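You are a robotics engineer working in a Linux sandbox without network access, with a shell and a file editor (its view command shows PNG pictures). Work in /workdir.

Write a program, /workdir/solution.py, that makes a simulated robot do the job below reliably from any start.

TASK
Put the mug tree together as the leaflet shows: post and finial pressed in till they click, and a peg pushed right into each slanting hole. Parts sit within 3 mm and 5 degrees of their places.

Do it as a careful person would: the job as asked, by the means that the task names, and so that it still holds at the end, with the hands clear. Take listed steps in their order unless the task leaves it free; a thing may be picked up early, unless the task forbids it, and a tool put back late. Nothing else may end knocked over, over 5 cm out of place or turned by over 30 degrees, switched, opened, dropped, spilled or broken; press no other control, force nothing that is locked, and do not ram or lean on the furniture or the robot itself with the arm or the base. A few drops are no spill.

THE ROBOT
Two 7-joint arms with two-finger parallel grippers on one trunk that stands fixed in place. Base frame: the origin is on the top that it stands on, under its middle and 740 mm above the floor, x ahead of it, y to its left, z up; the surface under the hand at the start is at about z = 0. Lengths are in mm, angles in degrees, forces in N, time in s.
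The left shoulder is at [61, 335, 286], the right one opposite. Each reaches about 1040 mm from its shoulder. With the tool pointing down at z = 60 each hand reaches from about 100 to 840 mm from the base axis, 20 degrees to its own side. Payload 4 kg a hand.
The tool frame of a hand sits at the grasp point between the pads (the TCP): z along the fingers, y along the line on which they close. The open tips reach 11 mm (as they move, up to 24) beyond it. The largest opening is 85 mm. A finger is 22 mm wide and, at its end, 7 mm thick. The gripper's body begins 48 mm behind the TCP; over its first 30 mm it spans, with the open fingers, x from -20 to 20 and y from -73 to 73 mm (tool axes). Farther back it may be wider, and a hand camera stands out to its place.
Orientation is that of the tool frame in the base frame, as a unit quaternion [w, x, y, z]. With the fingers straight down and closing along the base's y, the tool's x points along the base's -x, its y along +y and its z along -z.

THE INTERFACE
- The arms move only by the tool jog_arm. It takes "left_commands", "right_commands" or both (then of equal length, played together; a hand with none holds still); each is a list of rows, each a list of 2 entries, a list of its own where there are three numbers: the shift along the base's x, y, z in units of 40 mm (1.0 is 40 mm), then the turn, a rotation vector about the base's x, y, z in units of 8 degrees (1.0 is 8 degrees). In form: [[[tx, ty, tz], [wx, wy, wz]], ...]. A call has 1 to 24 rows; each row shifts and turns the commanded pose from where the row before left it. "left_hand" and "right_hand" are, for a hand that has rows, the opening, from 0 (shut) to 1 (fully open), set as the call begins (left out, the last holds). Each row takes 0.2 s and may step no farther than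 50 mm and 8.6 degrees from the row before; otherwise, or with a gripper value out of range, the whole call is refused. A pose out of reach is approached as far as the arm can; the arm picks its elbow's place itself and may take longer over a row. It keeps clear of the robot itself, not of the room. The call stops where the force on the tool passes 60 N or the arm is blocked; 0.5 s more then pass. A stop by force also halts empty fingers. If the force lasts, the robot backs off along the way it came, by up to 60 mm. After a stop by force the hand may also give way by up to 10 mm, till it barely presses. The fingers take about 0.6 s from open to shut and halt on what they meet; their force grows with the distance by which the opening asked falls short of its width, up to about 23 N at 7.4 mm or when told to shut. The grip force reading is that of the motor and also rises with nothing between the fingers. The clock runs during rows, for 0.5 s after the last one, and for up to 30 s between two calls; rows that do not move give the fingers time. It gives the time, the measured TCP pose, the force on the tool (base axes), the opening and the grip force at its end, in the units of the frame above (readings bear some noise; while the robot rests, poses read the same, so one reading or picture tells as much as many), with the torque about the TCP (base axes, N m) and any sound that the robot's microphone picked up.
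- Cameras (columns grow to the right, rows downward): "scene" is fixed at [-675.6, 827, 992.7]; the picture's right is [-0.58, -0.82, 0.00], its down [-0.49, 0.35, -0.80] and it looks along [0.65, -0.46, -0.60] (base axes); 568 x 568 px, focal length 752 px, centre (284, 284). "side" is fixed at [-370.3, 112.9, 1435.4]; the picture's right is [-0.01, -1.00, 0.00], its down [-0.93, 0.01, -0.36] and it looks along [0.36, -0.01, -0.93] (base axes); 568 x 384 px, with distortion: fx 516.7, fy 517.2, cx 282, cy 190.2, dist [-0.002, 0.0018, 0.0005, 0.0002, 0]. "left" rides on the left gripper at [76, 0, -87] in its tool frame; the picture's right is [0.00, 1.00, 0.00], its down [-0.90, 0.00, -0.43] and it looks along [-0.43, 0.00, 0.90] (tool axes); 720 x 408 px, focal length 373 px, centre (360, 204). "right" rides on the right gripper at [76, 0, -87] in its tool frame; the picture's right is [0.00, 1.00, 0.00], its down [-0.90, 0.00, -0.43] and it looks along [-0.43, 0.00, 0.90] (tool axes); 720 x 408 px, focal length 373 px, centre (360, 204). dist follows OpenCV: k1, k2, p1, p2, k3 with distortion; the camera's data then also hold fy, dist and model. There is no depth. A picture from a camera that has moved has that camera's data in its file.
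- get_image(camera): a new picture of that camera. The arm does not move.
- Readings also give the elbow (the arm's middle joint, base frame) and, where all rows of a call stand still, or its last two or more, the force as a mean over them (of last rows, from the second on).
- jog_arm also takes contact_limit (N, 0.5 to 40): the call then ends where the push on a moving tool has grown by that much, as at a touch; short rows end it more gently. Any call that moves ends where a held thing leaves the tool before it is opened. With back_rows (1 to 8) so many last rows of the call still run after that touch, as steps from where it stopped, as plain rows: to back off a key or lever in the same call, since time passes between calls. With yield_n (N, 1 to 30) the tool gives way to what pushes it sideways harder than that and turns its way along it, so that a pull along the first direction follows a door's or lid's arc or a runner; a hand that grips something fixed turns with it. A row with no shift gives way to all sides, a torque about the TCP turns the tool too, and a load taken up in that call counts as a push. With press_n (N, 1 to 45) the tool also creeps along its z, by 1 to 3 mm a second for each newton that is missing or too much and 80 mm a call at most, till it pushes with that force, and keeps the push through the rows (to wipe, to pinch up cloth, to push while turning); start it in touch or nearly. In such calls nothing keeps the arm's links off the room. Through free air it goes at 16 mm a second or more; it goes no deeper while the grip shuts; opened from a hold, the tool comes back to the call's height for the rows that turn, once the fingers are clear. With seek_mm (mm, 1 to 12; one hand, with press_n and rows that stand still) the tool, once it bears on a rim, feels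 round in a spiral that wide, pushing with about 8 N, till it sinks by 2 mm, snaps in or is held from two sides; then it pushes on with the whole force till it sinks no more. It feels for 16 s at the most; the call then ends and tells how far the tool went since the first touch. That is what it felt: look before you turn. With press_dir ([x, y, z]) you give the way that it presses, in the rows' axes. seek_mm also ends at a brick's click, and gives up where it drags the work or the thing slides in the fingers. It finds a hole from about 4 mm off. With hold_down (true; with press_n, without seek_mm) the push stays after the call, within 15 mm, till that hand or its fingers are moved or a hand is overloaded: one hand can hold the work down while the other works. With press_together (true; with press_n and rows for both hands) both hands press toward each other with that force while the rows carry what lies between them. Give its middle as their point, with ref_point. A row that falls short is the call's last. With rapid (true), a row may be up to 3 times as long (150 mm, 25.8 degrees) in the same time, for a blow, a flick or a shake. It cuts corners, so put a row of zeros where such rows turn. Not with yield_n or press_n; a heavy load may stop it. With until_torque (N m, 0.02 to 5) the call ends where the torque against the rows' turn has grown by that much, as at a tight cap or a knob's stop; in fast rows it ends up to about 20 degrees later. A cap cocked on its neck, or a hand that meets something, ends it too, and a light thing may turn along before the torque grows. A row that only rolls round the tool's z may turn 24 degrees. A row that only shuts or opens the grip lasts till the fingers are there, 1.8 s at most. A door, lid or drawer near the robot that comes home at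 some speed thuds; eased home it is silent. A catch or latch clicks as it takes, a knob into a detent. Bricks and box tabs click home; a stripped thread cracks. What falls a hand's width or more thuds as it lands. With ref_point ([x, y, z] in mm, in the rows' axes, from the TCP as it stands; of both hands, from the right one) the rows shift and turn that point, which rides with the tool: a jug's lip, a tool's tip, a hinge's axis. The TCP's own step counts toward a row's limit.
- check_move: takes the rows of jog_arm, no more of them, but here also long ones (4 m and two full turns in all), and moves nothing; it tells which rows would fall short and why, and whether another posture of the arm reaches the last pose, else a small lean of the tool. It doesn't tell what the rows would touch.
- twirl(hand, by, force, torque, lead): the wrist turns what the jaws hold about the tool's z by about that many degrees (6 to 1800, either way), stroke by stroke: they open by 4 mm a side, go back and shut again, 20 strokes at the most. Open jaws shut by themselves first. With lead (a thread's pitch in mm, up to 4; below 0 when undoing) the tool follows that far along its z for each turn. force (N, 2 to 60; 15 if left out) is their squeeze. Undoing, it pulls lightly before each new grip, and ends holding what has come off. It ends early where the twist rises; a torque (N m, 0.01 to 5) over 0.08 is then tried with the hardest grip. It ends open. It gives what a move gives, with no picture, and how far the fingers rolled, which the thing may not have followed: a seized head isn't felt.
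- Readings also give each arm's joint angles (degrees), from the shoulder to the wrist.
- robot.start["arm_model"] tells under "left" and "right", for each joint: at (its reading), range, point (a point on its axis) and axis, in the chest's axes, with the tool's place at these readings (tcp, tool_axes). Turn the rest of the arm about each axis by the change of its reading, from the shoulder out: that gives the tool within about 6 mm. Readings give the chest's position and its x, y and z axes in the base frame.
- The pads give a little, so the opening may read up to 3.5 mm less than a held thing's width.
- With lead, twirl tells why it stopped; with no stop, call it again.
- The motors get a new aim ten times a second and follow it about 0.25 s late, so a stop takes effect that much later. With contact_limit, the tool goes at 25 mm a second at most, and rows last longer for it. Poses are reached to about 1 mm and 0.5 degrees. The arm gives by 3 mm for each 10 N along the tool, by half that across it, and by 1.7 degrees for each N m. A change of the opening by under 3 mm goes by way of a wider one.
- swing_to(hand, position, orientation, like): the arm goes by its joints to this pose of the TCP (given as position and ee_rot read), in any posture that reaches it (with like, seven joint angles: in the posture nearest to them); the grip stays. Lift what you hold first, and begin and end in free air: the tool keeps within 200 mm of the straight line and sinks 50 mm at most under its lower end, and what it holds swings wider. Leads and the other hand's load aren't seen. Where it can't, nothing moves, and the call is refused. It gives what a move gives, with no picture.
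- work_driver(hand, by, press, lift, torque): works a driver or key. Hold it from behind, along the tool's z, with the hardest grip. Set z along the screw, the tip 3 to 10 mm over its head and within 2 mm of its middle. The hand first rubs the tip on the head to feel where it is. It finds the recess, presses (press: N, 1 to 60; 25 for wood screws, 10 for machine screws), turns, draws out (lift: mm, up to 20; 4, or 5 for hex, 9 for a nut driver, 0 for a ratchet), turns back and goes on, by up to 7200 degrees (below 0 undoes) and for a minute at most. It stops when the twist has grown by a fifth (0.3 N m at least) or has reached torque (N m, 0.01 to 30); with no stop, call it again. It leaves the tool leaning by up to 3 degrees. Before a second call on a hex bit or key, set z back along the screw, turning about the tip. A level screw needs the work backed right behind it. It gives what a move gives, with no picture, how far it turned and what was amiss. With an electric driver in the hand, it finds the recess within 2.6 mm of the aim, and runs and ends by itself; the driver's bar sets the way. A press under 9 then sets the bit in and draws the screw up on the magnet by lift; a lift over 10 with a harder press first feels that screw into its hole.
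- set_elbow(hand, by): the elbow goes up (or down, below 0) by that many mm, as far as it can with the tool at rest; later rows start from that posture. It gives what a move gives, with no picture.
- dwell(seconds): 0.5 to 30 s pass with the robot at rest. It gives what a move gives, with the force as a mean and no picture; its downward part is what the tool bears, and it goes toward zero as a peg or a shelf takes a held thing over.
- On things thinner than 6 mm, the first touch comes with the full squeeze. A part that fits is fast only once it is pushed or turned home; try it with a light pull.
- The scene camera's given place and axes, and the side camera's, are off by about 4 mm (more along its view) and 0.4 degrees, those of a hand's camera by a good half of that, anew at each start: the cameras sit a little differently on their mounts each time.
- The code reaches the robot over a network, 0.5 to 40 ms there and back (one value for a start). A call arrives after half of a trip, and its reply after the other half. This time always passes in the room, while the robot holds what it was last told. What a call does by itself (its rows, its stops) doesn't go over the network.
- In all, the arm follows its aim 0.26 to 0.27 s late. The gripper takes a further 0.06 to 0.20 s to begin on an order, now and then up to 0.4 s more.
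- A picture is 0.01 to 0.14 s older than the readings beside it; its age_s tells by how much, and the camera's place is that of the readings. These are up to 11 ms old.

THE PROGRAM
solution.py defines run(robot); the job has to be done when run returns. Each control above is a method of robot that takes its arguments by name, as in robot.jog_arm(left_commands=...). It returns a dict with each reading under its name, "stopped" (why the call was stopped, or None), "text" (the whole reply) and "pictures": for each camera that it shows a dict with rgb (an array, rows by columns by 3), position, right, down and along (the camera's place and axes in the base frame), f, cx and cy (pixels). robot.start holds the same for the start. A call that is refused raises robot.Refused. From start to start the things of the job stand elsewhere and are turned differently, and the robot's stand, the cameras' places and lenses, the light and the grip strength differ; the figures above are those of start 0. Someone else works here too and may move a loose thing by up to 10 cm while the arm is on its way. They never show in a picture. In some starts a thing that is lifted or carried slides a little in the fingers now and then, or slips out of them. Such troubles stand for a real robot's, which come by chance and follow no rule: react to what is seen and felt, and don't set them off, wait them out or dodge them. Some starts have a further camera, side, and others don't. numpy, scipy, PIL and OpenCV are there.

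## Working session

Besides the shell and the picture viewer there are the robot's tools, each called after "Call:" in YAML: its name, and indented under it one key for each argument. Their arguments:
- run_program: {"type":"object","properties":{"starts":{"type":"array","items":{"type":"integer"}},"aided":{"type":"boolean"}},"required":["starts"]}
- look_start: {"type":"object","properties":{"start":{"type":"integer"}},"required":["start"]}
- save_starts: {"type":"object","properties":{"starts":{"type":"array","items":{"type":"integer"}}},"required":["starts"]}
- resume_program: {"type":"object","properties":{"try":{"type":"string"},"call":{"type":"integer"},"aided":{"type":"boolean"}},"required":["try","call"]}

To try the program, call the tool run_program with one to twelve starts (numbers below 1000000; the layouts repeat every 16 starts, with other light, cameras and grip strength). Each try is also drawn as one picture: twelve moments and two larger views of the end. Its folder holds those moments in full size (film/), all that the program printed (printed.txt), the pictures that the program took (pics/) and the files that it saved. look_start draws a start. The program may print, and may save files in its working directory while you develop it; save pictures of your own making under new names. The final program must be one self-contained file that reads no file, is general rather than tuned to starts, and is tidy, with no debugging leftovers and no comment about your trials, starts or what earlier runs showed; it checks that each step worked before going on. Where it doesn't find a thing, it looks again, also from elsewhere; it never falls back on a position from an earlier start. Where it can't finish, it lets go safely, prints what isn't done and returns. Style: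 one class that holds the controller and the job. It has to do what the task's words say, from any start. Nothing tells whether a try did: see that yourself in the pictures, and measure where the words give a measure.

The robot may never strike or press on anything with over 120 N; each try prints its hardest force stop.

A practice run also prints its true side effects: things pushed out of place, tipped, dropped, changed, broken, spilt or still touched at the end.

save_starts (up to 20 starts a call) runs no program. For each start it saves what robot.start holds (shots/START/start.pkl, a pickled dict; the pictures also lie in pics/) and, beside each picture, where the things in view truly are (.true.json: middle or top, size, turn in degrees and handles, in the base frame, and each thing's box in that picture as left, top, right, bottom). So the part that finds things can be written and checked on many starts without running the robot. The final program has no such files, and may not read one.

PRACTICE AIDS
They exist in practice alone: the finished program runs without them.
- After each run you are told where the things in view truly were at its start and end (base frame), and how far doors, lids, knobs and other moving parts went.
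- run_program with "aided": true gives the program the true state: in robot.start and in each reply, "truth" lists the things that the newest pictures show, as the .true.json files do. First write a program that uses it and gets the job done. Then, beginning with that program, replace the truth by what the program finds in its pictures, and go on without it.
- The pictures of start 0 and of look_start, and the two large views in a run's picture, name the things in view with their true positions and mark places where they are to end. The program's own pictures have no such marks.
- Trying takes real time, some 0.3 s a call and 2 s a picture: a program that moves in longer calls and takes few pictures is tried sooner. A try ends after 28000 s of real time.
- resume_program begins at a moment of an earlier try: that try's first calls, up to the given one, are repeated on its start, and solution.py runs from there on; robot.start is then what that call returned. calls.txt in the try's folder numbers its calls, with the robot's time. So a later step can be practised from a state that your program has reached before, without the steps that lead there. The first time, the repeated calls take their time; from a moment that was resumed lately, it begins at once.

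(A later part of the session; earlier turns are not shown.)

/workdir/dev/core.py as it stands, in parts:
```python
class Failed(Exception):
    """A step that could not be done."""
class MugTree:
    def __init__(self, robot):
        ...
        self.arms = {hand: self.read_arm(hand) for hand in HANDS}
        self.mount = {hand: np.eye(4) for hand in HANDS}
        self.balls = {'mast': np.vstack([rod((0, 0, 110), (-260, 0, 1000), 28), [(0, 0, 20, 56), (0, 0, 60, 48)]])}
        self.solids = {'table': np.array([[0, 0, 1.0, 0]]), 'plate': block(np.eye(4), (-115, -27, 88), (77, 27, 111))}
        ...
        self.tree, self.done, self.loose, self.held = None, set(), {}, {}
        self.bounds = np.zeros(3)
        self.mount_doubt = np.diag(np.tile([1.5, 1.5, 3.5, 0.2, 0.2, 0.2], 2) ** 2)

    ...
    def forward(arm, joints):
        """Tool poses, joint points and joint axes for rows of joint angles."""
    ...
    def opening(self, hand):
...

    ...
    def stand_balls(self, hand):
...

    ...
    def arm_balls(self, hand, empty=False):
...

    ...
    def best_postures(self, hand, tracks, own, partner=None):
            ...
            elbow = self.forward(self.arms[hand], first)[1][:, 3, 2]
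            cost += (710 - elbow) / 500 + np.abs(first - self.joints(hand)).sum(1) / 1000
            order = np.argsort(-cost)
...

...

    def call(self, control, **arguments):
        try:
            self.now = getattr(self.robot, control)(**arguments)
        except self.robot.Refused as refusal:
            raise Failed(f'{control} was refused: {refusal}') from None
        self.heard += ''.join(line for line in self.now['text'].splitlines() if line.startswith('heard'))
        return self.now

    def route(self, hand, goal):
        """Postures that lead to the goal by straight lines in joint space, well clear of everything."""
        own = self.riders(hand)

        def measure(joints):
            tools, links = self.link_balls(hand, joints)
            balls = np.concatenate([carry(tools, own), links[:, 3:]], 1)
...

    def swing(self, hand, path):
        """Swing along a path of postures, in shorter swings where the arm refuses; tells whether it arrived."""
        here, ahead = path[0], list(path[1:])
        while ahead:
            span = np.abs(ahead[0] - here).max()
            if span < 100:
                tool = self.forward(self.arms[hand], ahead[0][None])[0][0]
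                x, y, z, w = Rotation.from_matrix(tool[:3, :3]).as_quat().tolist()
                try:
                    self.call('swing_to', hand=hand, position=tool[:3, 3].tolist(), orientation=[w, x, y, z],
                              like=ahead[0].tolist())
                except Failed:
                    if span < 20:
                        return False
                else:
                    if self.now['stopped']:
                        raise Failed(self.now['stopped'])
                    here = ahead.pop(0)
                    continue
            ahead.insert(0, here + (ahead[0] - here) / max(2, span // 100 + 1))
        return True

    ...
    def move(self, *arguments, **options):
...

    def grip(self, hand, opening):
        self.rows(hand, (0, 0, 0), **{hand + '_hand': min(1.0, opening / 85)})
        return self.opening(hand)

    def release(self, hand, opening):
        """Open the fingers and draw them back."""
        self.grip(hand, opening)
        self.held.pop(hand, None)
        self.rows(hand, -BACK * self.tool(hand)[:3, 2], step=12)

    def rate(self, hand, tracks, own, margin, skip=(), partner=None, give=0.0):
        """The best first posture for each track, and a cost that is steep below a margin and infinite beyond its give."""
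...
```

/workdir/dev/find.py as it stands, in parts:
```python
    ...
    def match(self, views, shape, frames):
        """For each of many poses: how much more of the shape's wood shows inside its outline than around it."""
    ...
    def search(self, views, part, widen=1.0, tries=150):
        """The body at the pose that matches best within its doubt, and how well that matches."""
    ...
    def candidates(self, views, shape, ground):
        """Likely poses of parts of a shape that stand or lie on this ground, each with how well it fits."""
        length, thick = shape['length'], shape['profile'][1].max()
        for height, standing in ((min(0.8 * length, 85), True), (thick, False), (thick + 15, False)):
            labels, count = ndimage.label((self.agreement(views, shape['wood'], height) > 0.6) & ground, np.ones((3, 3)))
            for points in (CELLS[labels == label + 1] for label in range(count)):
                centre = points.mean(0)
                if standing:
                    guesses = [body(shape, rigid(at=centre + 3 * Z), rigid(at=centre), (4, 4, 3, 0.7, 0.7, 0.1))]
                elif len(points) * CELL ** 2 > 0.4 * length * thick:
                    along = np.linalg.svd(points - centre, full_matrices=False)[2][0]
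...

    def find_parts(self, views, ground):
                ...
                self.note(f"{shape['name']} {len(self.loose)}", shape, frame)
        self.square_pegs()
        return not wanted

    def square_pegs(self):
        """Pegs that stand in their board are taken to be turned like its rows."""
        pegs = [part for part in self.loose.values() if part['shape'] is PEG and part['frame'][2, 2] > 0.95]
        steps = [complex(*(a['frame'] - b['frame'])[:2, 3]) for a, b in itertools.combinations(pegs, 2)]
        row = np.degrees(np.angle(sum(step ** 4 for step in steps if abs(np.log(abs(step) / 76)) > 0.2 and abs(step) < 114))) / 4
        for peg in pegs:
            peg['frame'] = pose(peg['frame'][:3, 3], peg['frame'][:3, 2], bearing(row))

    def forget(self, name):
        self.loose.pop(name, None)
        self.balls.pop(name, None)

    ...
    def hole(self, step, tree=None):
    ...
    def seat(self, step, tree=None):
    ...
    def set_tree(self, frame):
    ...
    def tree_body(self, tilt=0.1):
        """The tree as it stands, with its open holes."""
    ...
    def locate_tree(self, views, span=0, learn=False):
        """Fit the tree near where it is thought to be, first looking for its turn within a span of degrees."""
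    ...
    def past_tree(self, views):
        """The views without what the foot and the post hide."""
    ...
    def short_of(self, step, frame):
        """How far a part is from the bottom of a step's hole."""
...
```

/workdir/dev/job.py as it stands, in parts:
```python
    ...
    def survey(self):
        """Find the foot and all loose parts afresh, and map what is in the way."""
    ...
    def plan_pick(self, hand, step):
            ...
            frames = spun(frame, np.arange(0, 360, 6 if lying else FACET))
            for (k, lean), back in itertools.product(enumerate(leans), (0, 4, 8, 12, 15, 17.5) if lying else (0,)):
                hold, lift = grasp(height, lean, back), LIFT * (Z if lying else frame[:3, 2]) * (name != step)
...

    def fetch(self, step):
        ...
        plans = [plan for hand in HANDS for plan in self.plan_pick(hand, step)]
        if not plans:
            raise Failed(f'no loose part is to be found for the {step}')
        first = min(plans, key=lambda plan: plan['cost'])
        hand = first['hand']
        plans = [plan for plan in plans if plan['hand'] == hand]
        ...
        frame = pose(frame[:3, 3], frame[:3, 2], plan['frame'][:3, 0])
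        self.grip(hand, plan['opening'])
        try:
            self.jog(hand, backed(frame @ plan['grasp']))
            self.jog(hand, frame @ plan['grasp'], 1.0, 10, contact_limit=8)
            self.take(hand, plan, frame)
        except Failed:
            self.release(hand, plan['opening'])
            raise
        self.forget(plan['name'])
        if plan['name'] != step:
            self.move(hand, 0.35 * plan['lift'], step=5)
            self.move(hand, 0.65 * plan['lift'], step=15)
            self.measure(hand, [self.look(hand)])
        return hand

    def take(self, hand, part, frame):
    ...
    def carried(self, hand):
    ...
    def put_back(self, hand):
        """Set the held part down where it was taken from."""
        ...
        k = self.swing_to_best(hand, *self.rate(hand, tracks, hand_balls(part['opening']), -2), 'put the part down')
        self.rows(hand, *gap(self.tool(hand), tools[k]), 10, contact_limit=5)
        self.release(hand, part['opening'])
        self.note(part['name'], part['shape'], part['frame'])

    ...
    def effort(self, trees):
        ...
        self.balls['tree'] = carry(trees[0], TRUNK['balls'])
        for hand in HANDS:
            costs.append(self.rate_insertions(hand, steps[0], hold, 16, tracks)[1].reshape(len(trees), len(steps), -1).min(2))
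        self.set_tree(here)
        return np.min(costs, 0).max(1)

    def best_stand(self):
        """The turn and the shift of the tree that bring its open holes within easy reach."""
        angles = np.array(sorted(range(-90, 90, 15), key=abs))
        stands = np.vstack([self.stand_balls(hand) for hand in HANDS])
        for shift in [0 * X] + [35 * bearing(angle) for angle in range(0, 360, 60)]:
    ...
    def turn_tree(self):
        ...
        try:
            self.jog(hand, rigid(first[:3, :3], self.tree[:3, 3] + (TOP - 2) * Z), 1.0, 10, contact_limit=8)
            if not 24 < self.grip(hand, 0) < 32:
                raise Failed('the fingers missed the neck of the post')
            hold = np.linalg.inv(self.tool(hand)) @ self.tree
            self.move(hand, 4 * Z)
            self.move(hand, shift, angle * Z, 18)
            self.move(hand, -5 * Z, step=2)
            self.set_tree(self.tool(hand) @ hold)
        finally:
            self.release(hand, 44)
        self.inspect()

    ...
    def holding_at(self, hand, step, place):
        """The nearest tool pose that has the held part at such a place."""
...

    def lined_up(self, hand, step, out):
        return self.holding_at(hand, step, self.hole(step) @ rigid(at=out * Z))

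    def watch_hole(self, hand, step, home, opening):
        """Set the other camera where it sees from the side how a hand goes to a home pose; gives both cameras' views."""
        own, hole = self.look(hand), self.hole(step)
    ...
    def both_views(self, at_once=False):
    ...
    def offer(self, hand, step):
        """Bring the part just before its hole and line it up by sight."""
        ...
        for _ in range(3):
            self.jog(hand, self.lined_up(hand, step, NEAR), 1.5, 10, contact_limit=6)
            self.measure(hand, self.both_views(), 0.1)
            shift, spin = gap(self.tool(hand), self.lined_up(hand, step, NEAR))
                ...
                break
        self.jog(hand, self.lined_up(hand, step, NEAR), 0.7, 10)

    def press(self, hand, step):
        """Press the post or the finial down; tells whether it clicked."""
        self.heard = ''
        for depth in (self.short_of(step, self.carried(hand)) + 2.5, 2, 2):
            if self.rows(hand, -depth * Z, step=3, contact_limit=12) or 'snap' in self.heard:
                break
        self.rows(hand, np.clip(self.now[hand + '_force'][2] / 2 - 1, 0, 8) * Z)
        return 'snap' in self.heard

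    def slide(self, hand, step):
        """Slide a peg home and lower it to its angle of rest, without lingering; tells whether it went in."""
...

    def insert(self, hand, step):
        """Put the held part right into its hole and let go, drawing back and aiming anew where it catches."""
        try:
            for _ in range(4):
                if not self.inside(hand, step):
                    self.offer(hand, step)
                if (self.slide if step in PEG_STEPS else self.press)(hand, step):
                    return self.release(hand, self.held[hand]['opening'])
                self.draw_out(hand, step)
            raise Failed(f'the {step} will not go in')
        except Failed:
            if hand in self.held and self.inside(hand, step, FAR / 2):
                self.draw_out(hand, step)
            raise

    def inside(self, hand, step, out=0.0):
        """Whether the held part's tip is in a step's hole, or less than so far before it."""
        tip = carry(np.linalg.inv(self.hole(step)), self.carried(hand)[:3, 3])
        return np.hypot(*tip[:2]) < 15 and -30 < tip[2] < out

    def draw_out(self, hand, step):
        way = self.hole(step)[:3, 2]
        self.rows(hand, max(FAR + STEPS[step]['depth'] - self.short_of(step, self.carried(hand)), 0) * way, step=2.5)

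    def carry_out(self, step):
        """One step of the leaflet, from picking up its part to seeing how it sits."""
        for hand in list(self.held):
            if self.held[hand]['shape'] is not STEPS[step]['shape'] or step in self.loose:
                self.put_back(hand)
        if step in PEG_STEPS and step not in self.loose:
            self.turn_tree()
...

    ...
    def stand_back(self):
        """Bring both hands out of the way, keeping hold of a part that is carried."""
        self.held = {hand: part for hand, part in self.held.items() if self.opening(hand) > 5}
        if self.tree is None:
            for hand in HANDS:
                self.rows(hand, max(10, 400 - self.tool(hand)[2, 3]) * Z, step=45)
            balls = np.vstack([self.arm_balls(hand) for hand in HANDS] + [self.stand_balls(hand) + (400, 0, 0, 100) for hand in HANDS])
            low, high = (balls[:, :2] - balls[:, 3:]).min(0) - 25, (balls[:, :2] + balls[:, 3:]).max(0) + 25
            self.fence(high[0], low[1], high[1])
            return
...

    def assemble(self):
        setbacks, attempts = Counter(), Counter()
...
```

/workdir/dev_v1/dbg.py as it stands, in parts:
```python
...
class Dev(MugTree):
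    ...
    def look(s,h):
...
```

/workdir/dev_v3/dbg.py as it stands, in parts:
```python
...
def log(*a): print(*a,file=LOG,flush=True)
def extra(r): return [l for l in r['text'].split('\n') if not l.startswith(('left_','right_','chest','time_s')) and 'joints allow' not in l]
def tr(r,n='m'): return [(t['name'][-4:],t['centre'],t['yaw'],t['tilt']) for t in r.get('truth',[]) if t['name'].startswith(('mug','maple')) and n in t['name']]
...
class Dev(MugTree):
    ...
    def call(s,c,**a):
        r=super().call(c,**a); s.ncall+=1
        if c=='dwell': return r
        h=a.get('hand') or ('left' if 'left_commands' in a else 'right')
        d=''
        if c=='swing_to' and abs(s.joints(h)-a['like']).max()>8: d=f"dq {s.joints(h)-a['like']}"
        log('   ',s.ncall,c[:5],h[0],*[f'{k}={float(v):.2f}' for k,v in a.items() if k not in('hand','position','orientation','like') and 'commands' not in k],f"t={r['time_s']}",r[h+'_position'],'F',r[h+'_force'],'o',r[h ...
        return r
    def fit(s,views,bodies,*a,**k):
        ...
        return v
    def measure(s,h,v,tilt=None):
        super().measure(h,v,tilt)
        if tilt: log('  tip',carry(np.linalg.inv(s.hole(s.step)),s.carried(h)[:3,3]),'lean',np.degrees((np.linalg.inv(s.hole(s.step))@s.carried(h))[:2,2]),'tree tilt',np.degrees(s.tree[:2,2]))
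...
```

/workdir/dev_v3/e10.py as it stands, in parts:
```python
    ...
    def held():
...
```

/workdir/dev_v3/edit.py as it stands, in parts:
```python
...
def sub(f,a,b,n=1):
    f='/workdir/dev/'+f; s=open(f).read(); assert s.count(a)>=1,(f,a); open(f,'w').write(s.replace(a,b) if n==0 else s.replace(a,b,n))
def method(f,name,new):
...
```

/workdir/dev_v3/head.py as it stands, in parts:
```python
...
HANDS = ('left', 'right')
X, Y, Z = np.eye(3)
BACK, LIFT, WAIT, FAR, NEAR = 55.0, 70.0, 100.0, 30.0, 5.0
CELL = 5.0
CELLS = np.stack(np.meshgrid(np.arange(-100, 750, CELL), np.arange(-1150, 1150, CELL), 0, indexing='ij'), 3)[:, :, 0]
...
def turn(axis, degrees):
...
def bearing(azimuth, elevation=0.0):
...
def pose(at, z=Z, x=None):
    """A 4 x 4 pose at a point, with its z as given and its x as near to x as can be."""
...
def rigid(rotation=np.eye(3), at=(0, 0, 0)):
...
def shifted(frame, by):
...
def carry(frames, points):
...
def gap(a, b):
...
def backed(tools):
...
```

```bash
cd /workdir && sed -n 530,590p runs/031_start1/log.txt | cut -c1-220; grep -h -E '^  fit[0-9]+ \[[0-9]+(, [0-9]+)?\] finial' runs/029*/log.txt runs/031_start2/log.txt | cut -c1-200
```

```text
    428 swing l t=722.1 [459.1, 108.1, 380.2] F [0.2, 0.0, 0.8] o 48.1 q [26, 7, -9, 88, 9, 68, 41]  
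    429 swing l t=725.8 [14.3, -127.2, 107.1] F [0.9, 0.1, -0.2] o 48.1 q [95, 34, -1, 101, 0, 45, 54]  
  fit66 [431] finial [  16.1 -126.5    7.9] el 89.8 az 108.0 yaw -150.0 share 0.96/70 d [ 1.67  1.41 -0.24  0.31 -0.31  0.01] err [-0.9  0.6 -0.6] 0 -86.0
    432 jog_a l left_hand=0.56 t=727.7 [14.7, -127.2, 107.4] F [0.1, -0.3, -0.7] o 48.1 q [95, 34, -1, 101, 0, 45, 54]  
    433 jog_a l t=728.4 [16.5, -126.6, 106.7] F [0.1, -0.2, 0.1] o 48.1 q [95, 34, -1, 101, 0, 46, 55]  
    434 jog_a l contact_limit=8.00 t=731.1 [16.0, -126.4, 52.0] F [-0.7, 0.4, -0.4] o 48.1 q [95, 39, -1, 103, 1, 37, 54]  
    435 jog_a l left_hand=0.00 t=732.8 [16.0, -126.3, 51.9] F [0.5, -0.5, -1.3] o 27.8 q [95, 39, -1, 103, 1, 37, 54]  
    436 jog_a l t=734.3 [15.5, -126.4, 76.6] F [-1.0, -0.5, -0.5] o 27.8 q [94, 37, -1, 102, 1, 41, 53]  
    437 jog_a l t=735.7 [16.0, -125.8, 122.5] F [-0.2, -0.1, -0.2] o 27.8 q [95, 32, 0, 100, 0, 48, 54]  
  fit67 [439] finial [  15.8 -125.1   75.5] el 85.0 az 17.9 yaw -151.1 share 0.62/80 d [-4.69  0.02  0.71 -1.74 -2.32 -0.01] err [ 1.7  1.5 -3.1] 4 -86.0
> offer left finial call 439 t=736.7
  best left put in the finial [0.75 0.75 0.77] 12 12
    440 swing l t=738.9 [114.9, -162.4, 362.8] F [0.2, -0.2, -0.8] o 27.8 q [72, 13, -14, 85, 3, 64, 58]  
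    441 swing l t=740.6 [237.6, 13.4, 322.8] F [0.4, 0.6, -0.3] o 27.8 q [60, 9, -6, 94, 5, 79, 51]  
  best right watch from the side [2.18 2.53 2.66] 28 400
    444 swing r t=745.2 [277.3, -125.0, 338.5] F [0.1, -1.1, 1.1] o 84.7 q [-12, 11, 1, 126, -53, 89, -38]  
  fit68 [443, 446] finial [240.6  16.8 280. ] el 82.2 az -130.7 yaw -117.3 share 0.73/140 d [  7.83   0.42  -1.34   2.06 -14.01  -0.27] err [-0.5  0.4  0.3] 7 -54.0
  fit68 [443, 446] tree [239.1  16.8   0.1] el 89.9 az 51.7 yaw -87.8 share 0.85/243 d [-0.25 -0.38  0.11 -0.04 -0.04 -0.  ] err [-0.8  0.8  0.1] 0 92.0
  tip [ 0.25  1.32 33.86] lean [ 5.72 -5.31] tree tilt [0.04 0.04]
    447 jog_a l contact_limit=6.00 t=748.3 [240.7, 17.7, 293.5] F [0.0, -0.5, 0.9] o 27.8 q [54, 8, -4, 100, -2, 71, 61]  
  fit69 [449, 450] finial [239.7  17.1 250.8] el 89.3 az -143.7 yaw -117.1 share 0.70/135 d [ 1.27 -0.47 -0.85  0.06 -2.78 -0.03] err [-0.5 -0.1  0.3] 4 -54.0
  fit69 [449, 450] tree [239.1  16.8   0. ] el 90.0 az 58.7 yaw -87.8 share 0.67/245 d [-0.1  -0.02  0.04 -0.02 -0.03  0.  ] err [-0.9  0.9  0. ] 0 92.0
  tip [-0.11  0.58  4.8 ] lean [ 0.43 -0.62] tree tilt [0.02 0.03]
    451 jog_a l t=750.4 [240.2, 17.3, 293.7] F [-0.2, 0.5, 0.8] o 27.8 q [53, 8, -4, 100, -3, 71, 62]  
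    452 jog_a l t=751.1 [240.7, 18.3, 294.4] F [-0.5, 0.2, -1.7] o 27.8 q [53, 8, -4, 101, -3, 70, 62]  
    453 jog_a l t=751.9 [240.0, 17.5, 294.9] F [0.3, 0.4, 0.0] o 27.8 q [53, 8, -4, 100, -3, 71, 62]  
    454 jog_a l t=752.6 [240.1, 17.5, 293.4] F [0.8, -1.1, -0.2] o 27.8 q [53, 8, -4, 100, -3, 71, 62]  
> press left finial call 454 t=752.6
    455 jog_a l contact_limit=12.00 t=754.2 [240.2, 17.1, 288.9] F [0.4, 0.6, 1.6] o 27.8 q [53, 8, -4, 101, -3, 70, 62]  ["stopped in row 5 (left hand): the force on the tool changed by as much as was asked; the command
    456 jog_a l t=754.9 [239.2, 17.6, 289.0] F [0.3, 0.1, -1.1] o 27.8 q [53, 8, -4, 102, -3, 69, 62]  
> draw_out left finial call 456 t=754.9
    457 jog_a l t=758.1 [239.7, 17.7, 319.2] F [0.8, 0.5, 0.0] o 27.8 q [53, 7, -4, 97, -3, 75, 61]  
> offer left finial call 457 t=758.1
  best left put in the finial [0.64 0.66 0.68] 12 12
    458 swing l t=759.0 [239.7, 17.7, 318.9] F [0.2, -1.4, 0.3] o 27.8 q [53, 7, -4, 97, -3, 75, 61]  
  best right watch from the side [2.09 2.36 2.36] 46 400
    461 swing r t=761.1 [277.3, -124.9, 338.6] F [1.1, -0.8, 0.3] o 84.7 q [-12, 11, 1, 126, -53, 89, -38]  
  fit70 [460, 463] finial [238.8  16.3 276.1] el 89.4 az 110.0 yaw -117.6 share 0.68/138 d [ 1.9  -0.29 -0.22  0.02 -1.37 -0.03] err [-0.3  0.5  0.6] 5 -54.0
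  fit70 [460, 463] tree [239.   16.7   0.1] el 90.0 az 47.2 yaw -87.8 share 0.80/221 d [ 0.14 -0.07  0.09 -0.03 -0.03 -0.  ] err [-0.9  0.8  0.1] 0 92.0
  tip [ 0.54 -0.36 29.99] lean [-0.53 -0.21] tree tilt [0.03 0.03]
    464 jog_a l contact_limit=6.00 t=763.9 [240.5, 18.0, 293.9] F [-0.1, -0.4, 0.0] o 27.8 q [53, 8, -5, 100, -3, 71, 61]  
  fit71 [466, 467] finial [239.5  17.6 251.2] el 89.5 az -81.5 yaw -118.6 share 0.74/132 d [ 1.72 -0.19 -1.27  0.38 -0.82 -0.01] err [-0.5  0.4  0.7] 4 -54.0
  fit71 [466, 467] tree [239.  17.   0.] el 90.0 az 37.6 yaw -87.8 share 0.64/244 d [-0.25  0.05  0.04 -0.02 -0.02  0.  ] err [-0.9  1.   0. ] 0 92.0
  tip [-0.54  0.33  5.19] lean [0.5  0.03] tree tilt [0.02 0.02]
    468 jog_a l t=766.0 [241.0, 17.3, 294.3] F [0.9, 0.4, 0.9] o 27.8 q [52, 8, -5, 100, -3, 71, 62]  
    469 jog_a l t=766.8 [240.2, 17.4, 294.0] F [-0.9, 0.7, -0.9] o 27.8 q [53, 8, -5, 101, -3, 70, 62]  
> press left finial call 469 t=766.8
    470 jog_a l contact_limit=12.00 t=768.5 [240.4, 16.9, 279.1] F [1.6, -1.1, 6.1] o 27.8 q [52, 9, -5, 103, -3, 68, 62]  ['heard: snap']
    471 jog_a l t=769.2 [239.9, 17.1, 279.2] F [1.3, -0.1, 2.1] o 27.8 q [52, 9, -5, 103, -3, 68, 62]  
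    472 jog_a l left_hand=0.56 t=770.4 [239.8, 17.2, 278.1] F [-0.8, -0.5, 0.3] o 48.1 q [52, 9, -5, 103, -3, 68, 62]  
    473 jog_a l t=771.9 [242.7, 21.0, 332.9] F [0.3, 1.1, 0.1] o 48.1 q [52, 6, -5, 95, -3, 78, 62]  
  best right stand aside [0.75 0.79 0.8 ] 48 96
    474 swing r t=775.4 [320.1, -343.3, 430.0] F [0.2, 1.0, 0.4] o 84.7 q [-7, -7, -3, 90, 0, 96, -41]  
  best left stand aside [0.74 0.77 0.78] 48 96
    475 swing l t=779.1 [319.5, 377.2, 430.0] F [0.1, -0.6, -0.6] o 48.1 q [-6, -7, 4, 90, 0, 96, 55]  
    476 jog_a l left_hand=1.00 t=780.3 [319.7, 377.1, 430.0] F [1.0, -0.2, 0.5] o 85.4 q [-6, -7, 4, 90, 0, 96, 55]  
> inspect call 476 t=780.3
  best left watch from the side [0.96 0.97 1.04] 290 872
    477 swing l t=785.6 [281.6, 177.0, 230.7] F [-0.1, 0.2, -0.8] o 85.4 q [-21, 28, 1, 130, -48, 79, -18]  
  best left watch from the side [1.75 1.85 1.88] 290 872
    480 swing l t=791.4 [210.9, 166.3, 235.7] F [0.8, 0.2, -0.8] o 85.4 q [-12, 20, -71, 114, 12, 76, 33]  
  fit87 [561] finial [   1.4 -143.9    1.5] el 89.5 az 129.2 yaw 0.0 share 0.89/93 d [ 1.72  0.08 -0.46  0.48 -0.6   0.05] err [1.3 0.2 1. ] 0 -46.0
  fit88 [569] finial [   1.4 -142.4   71. ] el 89.7 az 172.7 yaw 0.7 share 0.90/97 d [-3.25  0.16  2.05  0.45 -0.48 -0.28] err [1.3 0.6 0.5] 0 -46.0
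  fit89 [573, 578] finial [180.   22.1 275.5] el 89.2 az -140.3 yaw 24.3 share 0.86/143 d [ 0.85  0.01 -0.4  -0.7  -1.76  0.41] err [-0.3  0.9 -0. ] 1 -22.0
  fit90 [581, 582] finial [179.8  21.4 251.1] el 89.9 az 166.5 yaw 24.8 share 0.91/141 d [ 1.28  0.16 -1.64 -0.3  -1.78  0.16] err [-0.2  0.4 -0.4] 1 -22.0
  fit72 [467] finial [  32.6 -187.5    9.7] el 88.2 az 42.7 yaw 29.9 share 0.87/75 d [ 1.11  1.39 -0.52  0.37  0.35 -0.13] err [0.1 0.  1.2] 0 -64.0
  fit73 [477] finial [  34.8 -186.6   78.7] el 88.3 az -152.7 yaw 30.2 share 0.77/88 d [-5.01  0.21  0.29  0.71  1.53 -0.17] err [-0.9 -0.9  0.2] 0 -64.0
  fit74 [481, 485] finial [174.3  35.9 275.4] el 89.7 az 106.7 yaw 48.1 share 0.85/142 d [-0.57  0.07 -1.86  0.01 -0.2  -0.02] err [-0.7 -1.  -0.1] 2 -47.0
  fit75 [488, 489] finial [174.8  36.4 251.3] el 89.7 az -110.7 yaw 48.0 share 0.79/141 d [-0.49 -0.27 -0.14  0.31 -2.34 -0.02] err [-1.2 -0.8 -0.2] 2 -47.0
```

View /workdir/runs/031_start1/fit071.jpg

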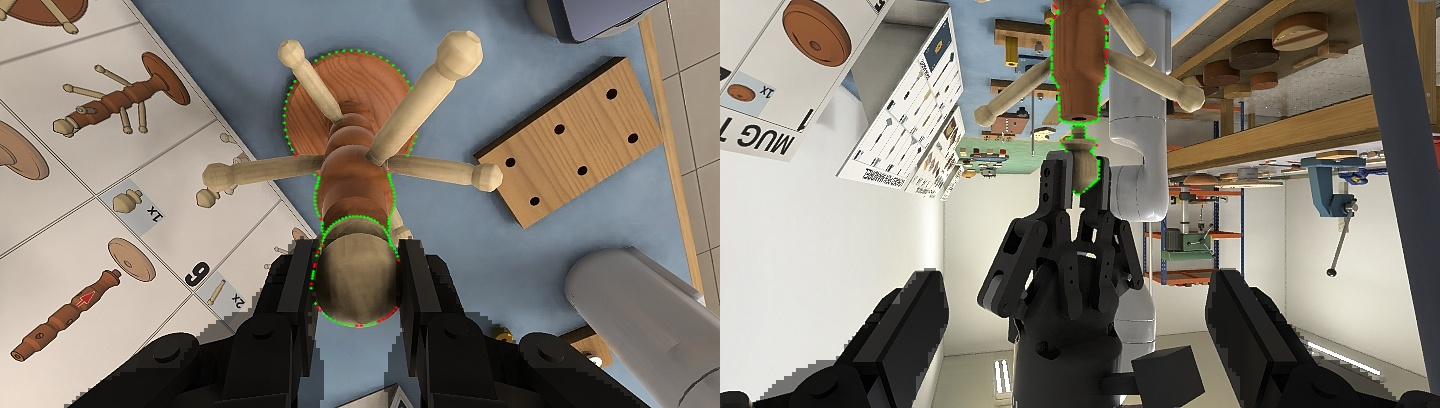

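```bash
cd /workdir && sed -n 447,495p runs/031_start15/log.txt | cut -c1-200; grep -h -E '^  fit[0-9]+ \[[0-9]+(, [0-9]+)?\] (peg|post|finial)' runs/029*/log.txt runs/031_start{1,2,4,14,15}/log.txt | python3 -c "
import sys,re,collections,numpy as np
D=collections.defaultdict(list)
for l in sys.stdin:
    m=re.match(r'  fit\d+ \[(.*?)\] (\w+).*share (\S+)/',l); D[m[2],m[1].count(',')+1].append(float(m[3]))
for k,v in D.items(): print(k,len(v),np.percentile(v,[0,5,25,50,100]).round(2))"
```

```text
> slide right upper peg 1 call 381 t=687.5
    382 jog_a r t=689.0 [173.8, -442.1, 241.3] F [-1.7, 1.0, 6.5] o 15.0 q [-91, 14, 0, 126, -22, 83, 61]  
  fit51 [383, 384] peg [ 240.5 -449.5  208.6] el 26.6 az 174.5 yaw -79.5 share 0.72/151 d [-0.43  0.25  2.47  1.8   3.23 -1.81] err [-1.1  0.4 -0.4] 63 -129.0
  fit51 [383, 384] tree [ 239.8 -441.6    0. ] el 88.6 az -80.9 yaw 59.1 share 0.07/376 d [ 2.    0.95  0.05  0.87 -1.04 -0.01] err [-10.7   3.5  -5. ] 5 59.0
FAILED slide the tree is not where it was
< carry_out cpu 6.4
  best left stand aside [1.03 1.05 1.08] 16 96
    385 swing l t=692.1 [197.2, -312.1, 346.0] F [1.1, -0.4, 0.4] o 84.9 q [55, 36, 0, 76, -64, 67, -72]  
    386 swing l t=696.0 [239.8, -84.0, 430.1] F [0.5, 0.0, 0.1] o 84.9 q [66, 20, -1, 60, 0, 100, -67]  
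  best right stand aside [1.25 1.28 1.3 ] 40 96
    387 swing r t=699.6 [240.3, -733.8, 430.0] F [-0.1, 0.1, 0.0] o 14.8 q [-66, 18, 0, 62, 0, 100, 66]  
> survey call 387 t=699.6
  best left look over the table [-1.11 -1.08 -1.05] 48 250
    388 swing l t=701.9 [212.2, -179.3, 425.9] F [0.1, 0.2, -0.2] o 84.9 q [74, 16, -2, 70, 5, 74, -79]  
  best left look over the table [-0.31 -0.31 -0.23] 48 250
    391 swing l t=708.2 [190.9, -223.5, 410.1] F [0.2, 0.3, 0.3] o 84.9 q [72, 24, -4, 60, -2, 80, 8]  
    392 swing l t=713.4 [168.4, -265.1, 394.6] F [0.3, 0.1, -0.4] o 84.9 q [73, 31, 0, 51, -12, 84, 97]  
  best left look over the table [0.16 0.19 0.25] 46 250
    395 swing l t=717.4 [225.1, -182.8, 390.3] F [-0.1, -0.4, 0.4] o 84.9 q [60, 25, 1, 64, -22, 85, 136]  
  best left look over the table [-0.02  0.01  0.25] 42 250
    398 swing l t=724.3 [270.5, -175.9, 400.6] F [0.0, -0.2, 0.9] o 84.9 q [57, 24, 1, 62, -19, 84, 39]  
    399 swing l t=729.8 [315.0, -166.0, 413.0] F [0.7, 0.6, -0.6] o 84.9 q [55, 24, 1, 60, -15, 83, -58]  
  best left stand aside [0.85 0.88 0.9 ] 16 96
    402 swing l t=732.6 [239.5, -83.8, 430.1] F [0.3, -0.5, -0.1] o 84.9 q [67, 20, 1, 60, 0, 101, -66]  
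  fit52 [390, 394, 397] tree [ 322.8 -734.8    0. ] el 90.0 az -45.9 yaw 59.1 share 0.91/555 d [-2.66 -4.83  0.05  0.02 -0.01 -0.  ] err [-1.2  2.2  0. ] 0 -41.0
> inspect call 402 t=732.6
  best left watch from the side [1.2  1.35 1.4 ] 41 880
    403 swing l t=738.5 [323.3, -568.2, 229.9] F [-0.4, 0.5, -0.6] o 84.9 q [66, 64, -2, 47, -70, 21, -99]  
  best left watch from the side [2.93 2.96 3.04] 41 880
    406 swing l t=744.6 [401.5, -575.2, 361.2] F [0.2, 0.0, -0.2] o 84.9 q [72, 60, -1, 48, -44, -15, -24]  
    407 swing l t=748.0 [365.6, -570.5, 271.7] F [-0.6, -0.5, 0.4] o 84.9 q [74, 64, 1, 58, -20, -26, 29]  
    408 swing l t=751.5 [276.3, -561.9, 184.0] F [0.5, 1.0, -0.4] o 84.9 q [76, 67, 1, 68, 4, -37, 84]  
  best left stand aside [inf inf inf] 0 96
FAILED inspect the left arm finds no way to stand aside
< survey cpu 3.0
  best right stand aside [inf inf inf] 0 96
  best right stand aside [inf inf inf] 0 96
  best right stand aside [inf inf inf] 0 96
> put_back right call 410 t=752.5
  best right put the part down [inf inf inf] 0 36
FAILED put_back the right arm finds no way to put the part down
  best right stand aside [inf inf inf] 0 96
END ['lower peg 1', 'lower peg 2', 'middle peg 1', 'middle peg 2', 'post'] 929.6794724464417 98.210414038 [('foot', [324.0, -737.0, 11.0], -107.0, 0), (' peg', [254.0, -734.0, 403.0], -85.0, 28), (' p
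('post', 1) 13 [0.32 0.41 0.53 0.61 0.8 ]
('post', 2) 18 [0.21 0.24 0.35 0.6  0.72]
('peg', 2) 197 [0.   0.68 0.81 0.87 0.99]
('peg', 1) 69 [0.02 0.56 0.68 0.74 0.88]
('finial', 1) 6 [0.62 0.66 0.8  0.88 0.96]
('finial', 2) 8 [0.68 0.69 0.72 0.76 0.91]
```

```bash
cd /workdir && rm -rf dev_v4 && mkdir dev_v4 && cp dev/{head,shapes,core,see,find,job,dbg}.py dev_v4/ && cat > /tmp/ed1.py <<'EOF'
import sys; sys.path.insert(0,'/workdir/dev')
from edit import *
sub('head.py','BACK, LIFT, WAIT, FAR, NEAR = 55.0, 70.0, 100.0, 30.0, 5.0','BACK, LIFT, FAR, NEAR, ENTRY = 55.0, 70.0, 30.0, 5.0, 9.0')
sub('core.py',"        self.mount = {hand: np.eye(4) for hand in HANDS}\n","        self.aim = {hand: self.tool(hand) for hand in HANDS}\n        self.mount = {hand: np.eye(4) for hand in HANDS}\n")
sub('core.py',"        self.bounds = np.zeros(3)\n","        self.bounds, self.board_turn = np.zeros(3), 0.0\n")
sub('core.py',".sum(1) / 1000",".sum(1) / 700")
method('core.py','call','''
    def call(self, control, **arguments):
        """Use one of the robot's controls, and keep track of its aims, its sounds and what it holds."""
        try:
            self.now = getattr(self.robot, control)(**arguments)
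        except self.robot.Refused as refusal:
            raise Refused(f'{control} was refused: {refusal}') from None
        self.heard += ''.join(line for line in self.now['text'].splitlines() if line.startswith('heard'))
        if self.now['stopped']:
            self.aim = {hand: self.tool(hand) for hand in HANDS}
        for hand in [hand for hand in self.held if self.opening(hand) < 5]:
            raise Failed(f"the {self.held.pop(hand)['shape']['name']} has slipped out of the fingers")
        return self.now['stopped']
''')
sub('core.py','''        try:
            self.now = getattr(self.robot, control)(**arguments)
        except self.robot.Refused as refusal:
            raise Refused(f'{control} was refused: {refusal}') from None
''','''        self.now = getattr(self.robot, control)(**arguments)
''')
method('core.py','swing','''
    def swing(self, hand, path):
        """Swing along a path of postures, in shorter swings where the arm refuses; tells whether it arrived."""
        here, ahead = path[0], list(path[1:])
        while ahead:
            span = np.abs(ahead[0] - here).max()
            if span < 100:
                tool = self.forward(self.arms[hand], ahead[0][None])[0][0]
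                x, y, z, w = Rotation.from_matrix(tool[:3, :3]).as_quat().tolist()
                try:
                    if self.call('swing_to', hand=hand, position=tool[:3, 3].tolist(), orientation=[w, x, y, z],
                                 like=ahead[0].tolist()):
                        raise Failed(self.now['stopped'])
                    self.aim[hand], here = tool, ahead.pop(0)
                    continue
                except self.robot.Refused:
                    if span < 20:
                        return False
            ahead.insert(0, here + (ahead[0] - here) / max(2, span // 100 + 1))
        return True
''')
method('core.py','rows','''
    def lead(self, hand, *goals, step=30.0, **options):
        """Lead the tool straight through some poses, in rows of about a step (mm); tells why it stopped, if it did."""
        rows = []
        for goal in goals:
            shift, spin = gap(self.aim[hand], goal)
            count = int(max(np.linalg.norm(shift) / step, np.linalg.norm(spin) / min(8, max(step / 3, 1)))) + 1
            rows += [[(shift / count / 40).tolist(), (spin / count / 8).tolist()]] * count
            self.aim[hand] = goal
        for first in range(0, len(rows), 24):
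            if self.call('jog_arm', **{hand + '_commands': rows[first:first + 24]}, **options):
                break
        return self.now['stopped']
''')
method('core.py','move','''
    def shift(self, hand, by, **options):
        return self.lead(hand, shifted(self.aim[hand], by), **options)
''')
method('core.py','jog','''
    def jog(self, hand, *goals, **options):
        """Lead the tool through poses that it has to reach; a touch just before the last one is let pass."""
        stopped = self.lead(hand, *goals, **options)
        shift, spin = gap(self.tool(hand), goals[-1])
        if np.linalg.norm(shift) > 5 or np.linalg.norm(spin) > 3:
            self.aim[hand] = self.tool(hand)
            raise Failed(stopped or f'the {hand} hand falls short')
''')
method('core.py','grip','''
    def grip(self, hand, opening):
        self.lead(hand, self.aim[hand], **{hand + '_hand': min(1.0, opening / 85)})
        return self.opening(hand)
''')
method('core.py','release','''
    def release(self, hand, opening):
        """Open the fingers and draw them back."""
        self.held.pop(hand, None)
        self.grip(hand, opening)
        self.lead(hand, backed(self.aim[hand]), step=12)
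''')

method('find.py','square_pegs','''
    def square_pegs(self):
        """Pegs that stand in their board are taken to be turned like its rows."""
        pegs = [part for part in self.loose.values() if part['shape'] is PEG and part['frame'][2, 2] > 0.95]
        steps = [complex(*(a['frame'] - b['frame'])[:2, 3]) for a, b in itertools.combinations(pegs, 2)]
        along_rows = [step ** 4 for step in steps if abs(np.log(abs(step) / 76)) > 0.2 and abs(step) < 114]
        if along_rows:
            self.board_turn = np.degrees(np.angle(sum(along_rows))) / 4
        for peg in pegs:
            peg['frame'] = pose(peg['frame'][:3, 3], peg['frame'][:3, 2], bearing(self.board_turn))
''')
sub('find.py','''        length, thick = shape['length'], shape['profile'][1].max()
''','''        length, thick, inner = shape['length'], shape['profile'][1].max(), ndimage.binary_erosion(ground, iterations=4)
''')
sub('find.py','''            for points in (CELLS[labels == label + 1] for label in range(count)):
                centre = points.mean(0)
''','''            for patch in (labels == label + 1 for label in range(count)):
                points, centre = CELLS[patch], CELLS[patch].mean(0)
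''')
sub('find.py',"elif len(points) * CELL ** 2 > 0.4 * length * thick:","elif len(points) * CELL ** 2 > 0.4 * length * thick and inner[patch].mean() > 0.3:")

sub('job.py',"(0, 4, 8, 12, 15, 17.5) if lying","(0, 4, 8, 12, 15, 17.5, 19.5) if lying")
sub('job.py','''        if not plans:
            raise Failed(f'no loose part is to be found for the {step}')
        first = min(plans, key=lambda plan: plan['cost'])
''','''        if not any(np.isfinite(plan['cost']) for plan in plans):
            raise Failed(f'no loose part for the {step} is within sight and reach')
        first = min(plans, key=lambda plan: plan['cost'])
''')
sub('job.py','''        self.grip(hand, plan['opening'])
        try:
            self.jog(hand, backed(frame @ plan['grasp']))
            self.jog(hand, frame @ plan['grasp'], 1.0, 10, contact_limit=8)
            self.take(hand, plan, frame)
        except Failed:
            self.release(hand, plan['opening'])
            raise
        self.forget(plan['name'])
        if plan['name'] != step:
            self.move(hand, 0.35 * plan['lift'], step=5)
            self.move(hand, 0.65 * plan['lift'], step=15)
            self.measure(hand, [self.look(hand)])
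        return hand
''','''        self.take(hand, frame @ plan['grasp'], plan['width'], plan['opening'], plan['shape']['name'])
        self.held[hand] = dict(plan, grasp=np.linalg.inv(frame) @ self.tool(hand))
        self.forget(plan['name'])
        if plan['name'] != step:
            self.jog(hand, shifted(self.aim[hand], 0.35 * plan['lift']), step=5)
            self.jog(hand, shifted(self.aim[hand], 0.65 * plan['lift']), step=15)
            self.measure(hand, [self.look(hand)])
        return hand
''')
method('job.py','take','''
    def take(self, hand, tool, width, opening, what):
        """Go in to a pose along the fingers, and close them there on something of this width."""
        try:
            self.jog(hand, backed(tool), **{hand + '_hand': opening / 85})
            self.jog(hand, tool, step=10, contact_limit=8)
            if self.now['stopped']:
                self.shift(hand, -1.5 * tool[:3, 2])
            if abs(self.grip(hand, 0) - width + 1) > 4:
                raise Failed(f'the fingers missed the {what}')
        except Failed:
            self.release(hand, opening)
            raise
''')
method('job.py','measure','''
    def measure(self, hand, views, tilt=None, hasty=False):
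        """See how the part sits between the fingers; given a doubt of the tree's tilt, also how the tree stands."""
        part, before, clear, fits = self.held[hand], self.carried(hand), self.past_tree(views), []
        for slip, widen in ((0, 0.5), (0, 4), (7, 1.5), (14, 1.5), (21, 1.5), (28, 1.5)):
            guess = body(part['shape'], shifted(before, -slip * Z), self.tool(hand), (2.5, 0.7, 2.5, 1.5, 5, 1.5))
            bodies = [self.search(clear, dict(guess, views=clear), widen, int(100 + 120 * widen))[0]]
            fits.append(self.fit(views, bodies + ([self.tree_body(tilt)] if tilt else []), (5, 3, 1.5, 0.8)))
            if hasty or fits[-1][1][0] > 0.68:
                break
        frames, shares = max(fits, key=lambda fit: fit[1][0])
        if shares[0] < 0.3:
            raise Failed(f"the {part['shape']['name']} is not to be seen in the hand")
        part['grasp'] = np.linalg.inv(pose(frames[0][:3, 3], frames[0][:3, 2], before[:3, 0])) @ self.tool(hand)
        if tilt:
            if shares[1] < 0.3:
                raise Failed('the tree is not where it was')
            self.set_tree(frames[1])
''')
sub('job.py','''        self.rows(hand, *gap(self.tool(hand), tools[k]), 10, contact_limit=5)
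''','''        if self.lead(hand, tools[k], step=10, contact_limit=5) and part['frame'][2, 2] > 0.9:
            self.lead(hand, self.aim[hand], press_n=8, press_dir=[0, 0, -1], seek_mm=5)
''')
sub('job.py','''        try:
            self.jog(hand, rigid(first[:3, :3], self.tree[:3, 3] + (TOP - 2) * Z), 1.0, 10, contact_limit=8)
            if not 24 < self.grip(hand, 0) < 32:
                raise Failed('the fingers missed the neck of the post')
            hold = np.linalg.inv(self.tool(hand)) @ self.tree
            self.move(hand, 4 * Z)
            self.move(hand, shift, angle * Z, 18)
            self.move(hand, -5 * Z, step=2)
            self.set_tree(self.tool(hand) @ hold)
        finally:
''','''        self.take(hand, rigid(first[:3, :3], self.tree[:3, 3] + (TOP - 2) * Z), 29, 44, 'neck of the post')
        hold, raised = np.linalg.inv(self.tool(hand)) @ self.tree, shifted(self.aim[hand], 4 * Z)
        try:
            self.jog(hand, raised, shifted(raised @ rigid(turn(Z, -angle)), shift), step=18)
            self.shift(hand, -5 * Z, step=2)
            self.set_tree(self.tool(hand) @ hold)
        finally:
''')
sub('job.py','''            self.jog(hand, self.lined_up(hand, step, NEAR), 1.5, 10, contact_limit=6)
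''','''            self.jog(hand, self.lined_up(hand, step, NEAR), step=10, contact_limit=6)
''')
sub('job.py','''        self.jog(hand, self.lined_up(hand, step, NEAR), 0.7, 10)
''','''        self.jog(hand, self.lined_up(hand, step, NEAR), step=10)
''')
method('job.py','lined_up','''
    def lined_up(self, hand, step, out):
        """The tool pose that has the part so far before its hole; a peg is aimed high, whence it slides down into it."""
        return self.holding_at(hand, step, self.hole(step) @ rigid(at=(0.4 * (step in PEG_STEPS), 0, out)))
''')
method('job.py','press','''
    def press(self, hand, step):
        """Press the post or the finial down; tells whether it clicked."""
        self.heard = ''
        for depth in (self.short_of(step, self.carried(hand)) + 2.5, 2, 2):
            if self.shift(hand, -depth * Z, step=3, contact_limit=12) or 'snap' in self.heard:
                break
        self.shift(hand, np.clip(self.now[hand + '_force'][2] / 2 - 1, 0, 8) * Z)
        return 'snap' in self.heard
''')
method('job.py','slide','''
    def enter(self, hand, step):
        """Slide a peg half-way in; tells whether it went in, rather than push the tree before it."""
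        self.jog(hand, self.lined_up(hand, step, -ENTRY), step=4)
        before = self.tree
        try:
            self.measure(hand, self.both_views(at_once=True), 1.0, hasty=True)
        except Failed:
            return False
        tip, pushed = self.tip(hand, step), np.linalg.norm((self.hole(step) - self.hole(step, before))[:3, 3])
        self.set_tree(pose(self.tree[:3, 3] * (1, 1, 0), Z, self.tree[:3, 0]))
        return np.hypot(*tip[:2]) < 2.5 and tip[2] < 3 - ENTRY and pushed < 4

    def slide(self, hand, step):
        """Slide a peg home and lower it to its angle of rest, without lingering; tells whether it went in."""
        if self.tip(hand, step)[2] > 3 - ENTRY and not self.enter(hand, step):
            return False
        places = [self.rest(step, share) @ rigid(at=-0.4 * Z) for share in (0.4, 1)]
        self.jog(hand, *(self.holding_at(hand, step, place) for place in places[self.short_of(step, self.carried(hand)) < 3:]), step=9)
        return True
''')
method('job.py','insert','''
    def insert(self, hand, step):
        """Put the held part right into its hole and let go, drawing back and aiming anew where it catches."""
        try:
            for _ in range(5):
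                if not self.inside(hand, step):
                    self.offer(hand, step)
                if (self.slide if step in PEG_STEPS else self.press)(hand, step):
                    return self.release(hand, self.held[hand]['opening'])
                self.draw_out(hand, step)
                self.locate_tree(self.both_views())
            raise Failed(f'the {step} will not go in')
        except Failed:
            if hand not in self.held:
                self.release(hand, 20)
            elif np.linalg.norm(self.tip(hand, step)) < 2 * FAR:
                self.draw_out(hand, step)
            raise
''')
method('job.py','inside','''
    def tip(self, hand, step):
        """Where the held part's tip is, in the frame of a step's hole."""
        return carry(np.linalg.inv(self.hole(step)), self.carried(hand)[:3, 3])

    def inside(self, hand, step):
        tip = self.tip(hand, step)
        return np.hypot(*tip[:2]) < 15 and -30 < tip[2] < 0
''')
method('job.py','draw_out','''
    def draw_out(self, hand, step):
        self.shift(hand, max(FAR - self.tip(hand, step)[2], 0) * self.hole(step)[:3, 2], step=3)
''')
sub('job.py','''        for hand in list(self.held):
            if self.held[hand]['shape'] is not STEPS[step]['shape'] or step in self.loose:
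                self.put_back(hand)
''','')
sub('job.py','''        self.held = {hand: part for hand, part in self.held.items() if self.opening(hand) > 5}
        if self.tree is None:
            for hand in HANDS:
                self.rows(hand, max(10, 400 - self.tool(hand)[2, 3]) * Z, step=45)
            balls = np.vstack([self.arm_balls(hand) for hand in HANDS] + [self.stand_balls(hand) + (400, 0, 0, 100) for hand in HANDS])
            low, high = (balls[:, :2] - balls[:, 3:]).min(0) - 25, (balls[:, :2] + balls[:, 3:]).max(0) + 25
''','''        for hand in HANDS:
            if self.opening(hand) < 5:
                self.grip(hand, 20)
        if self.tree is None:
            for hand in HANDS:
                self.shift(hand, max(10, 400 - self.tool(hand)[2, 3]) * Z, step=45)
            balls = np.vstack([self.arm_balls(hand) for hand in HANDS] + [self.stand_balls(hand) + (320, 0, 0, 100) for hand in HANDS])
            low, high = (balls[:, :2] - balls[:, 3:]).min(0) - 20, (balls[:, :2] + balls[:, 3:]).max(0) + 20
''')
method('job.py','assemble','''
    def next_step(self, attempts):
        """The first step that is left, or else the first that the part in a hand is good for."""
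        left = [step for step in STEPS if step not in self.done and attempts[step] < 6]
        for part in self.held.values():
            left = [step for step in left if STEPS[step]['shape'] is part['shape'] and step not in self.loose]
        return left[0] if left else None

    def assemble(self):
        setbacks, attempts = Counter(), Counter()
        while len(self.done) < len(STEPS) and max(setbacks.values(), default=0) < 5:
            try:
                self.stand_back()
                self.survey()
                while step := self.next_step(attempts):
                    self.carry_out(step)
                    attempts[step] += 1
                break
            except (Failed, self.robot.Refused) as failure:
                print(f'Looking again, since {failure}.')
                setbacks[len(self.done)] += 1
        for action in [partial(self.put_back, hand) for hand in self.held] + [self.stand_back]:
            try:
                action()
            except (Failed, self.robot.Refused) as failure:
                print(f'Could not clear away, since {failure}.')
        missing = [step for step in STEPS if step not in self.done]
        print(f"Not done: {', '.join(missing)}." if missing else 'The mug tree is put together.')
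''')
method('find.py','rest','''
    def rest(self, step, share=1.0):
        """The pose in which a step's part comes to rest, or on a share of the way down to it."""
        sag = share * (LEAST_SAG + 0.2) * (step in PEG_STEPS)
        return self.seat(step) @ rigid(at=6 * Z) @ rigid(turn(Y, -sag)) @ rigid(at=-6 * Z)
''')
sub('dbg.py',"        r=super().call(c,**a); s.ncall+=1\n        if c=='dwell': return r\n","        try: ret=super().call(c,**a)\n        except Failed: s.ncall+=1; log('   LOST',s.ncall,extra(s.now)); raise\n        s.ncall+=1; r=s.now\n        if c=='dwell': return ret\n")
sub('dbg.py',"d,extra(r) or '')\n        return r","d,extra(r) or '')\n        return ret")
sub('dbg.py',"and 'joints allow' not in l]","and 'joints allow' not in l and not l.startswith(('head pan','stops so'))]")
sub('dbg.py',"    def measure(s,h,v,tilt=None):\n        super().measure(h,v,tilt)","    def measure(s,h,v,tilt=None,**k):\n        super().measure(h,v,tilt,**k)")
sub('dbg.py',"for k,v in a.items() if k not in('hand','position','orientation','like')","for k,v in a.items() if k not in('hand','position','orientation','like','press_dir')")
EOF
python3 /tmp/ed1.py && grep -n -E 'self\.(rows|move)\(' dev/{core,see,find,job}.py; ./mk.sh ck && python3 -m pyflakes solution.py 2>/dev/null | head
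```

```text
(no output)
```

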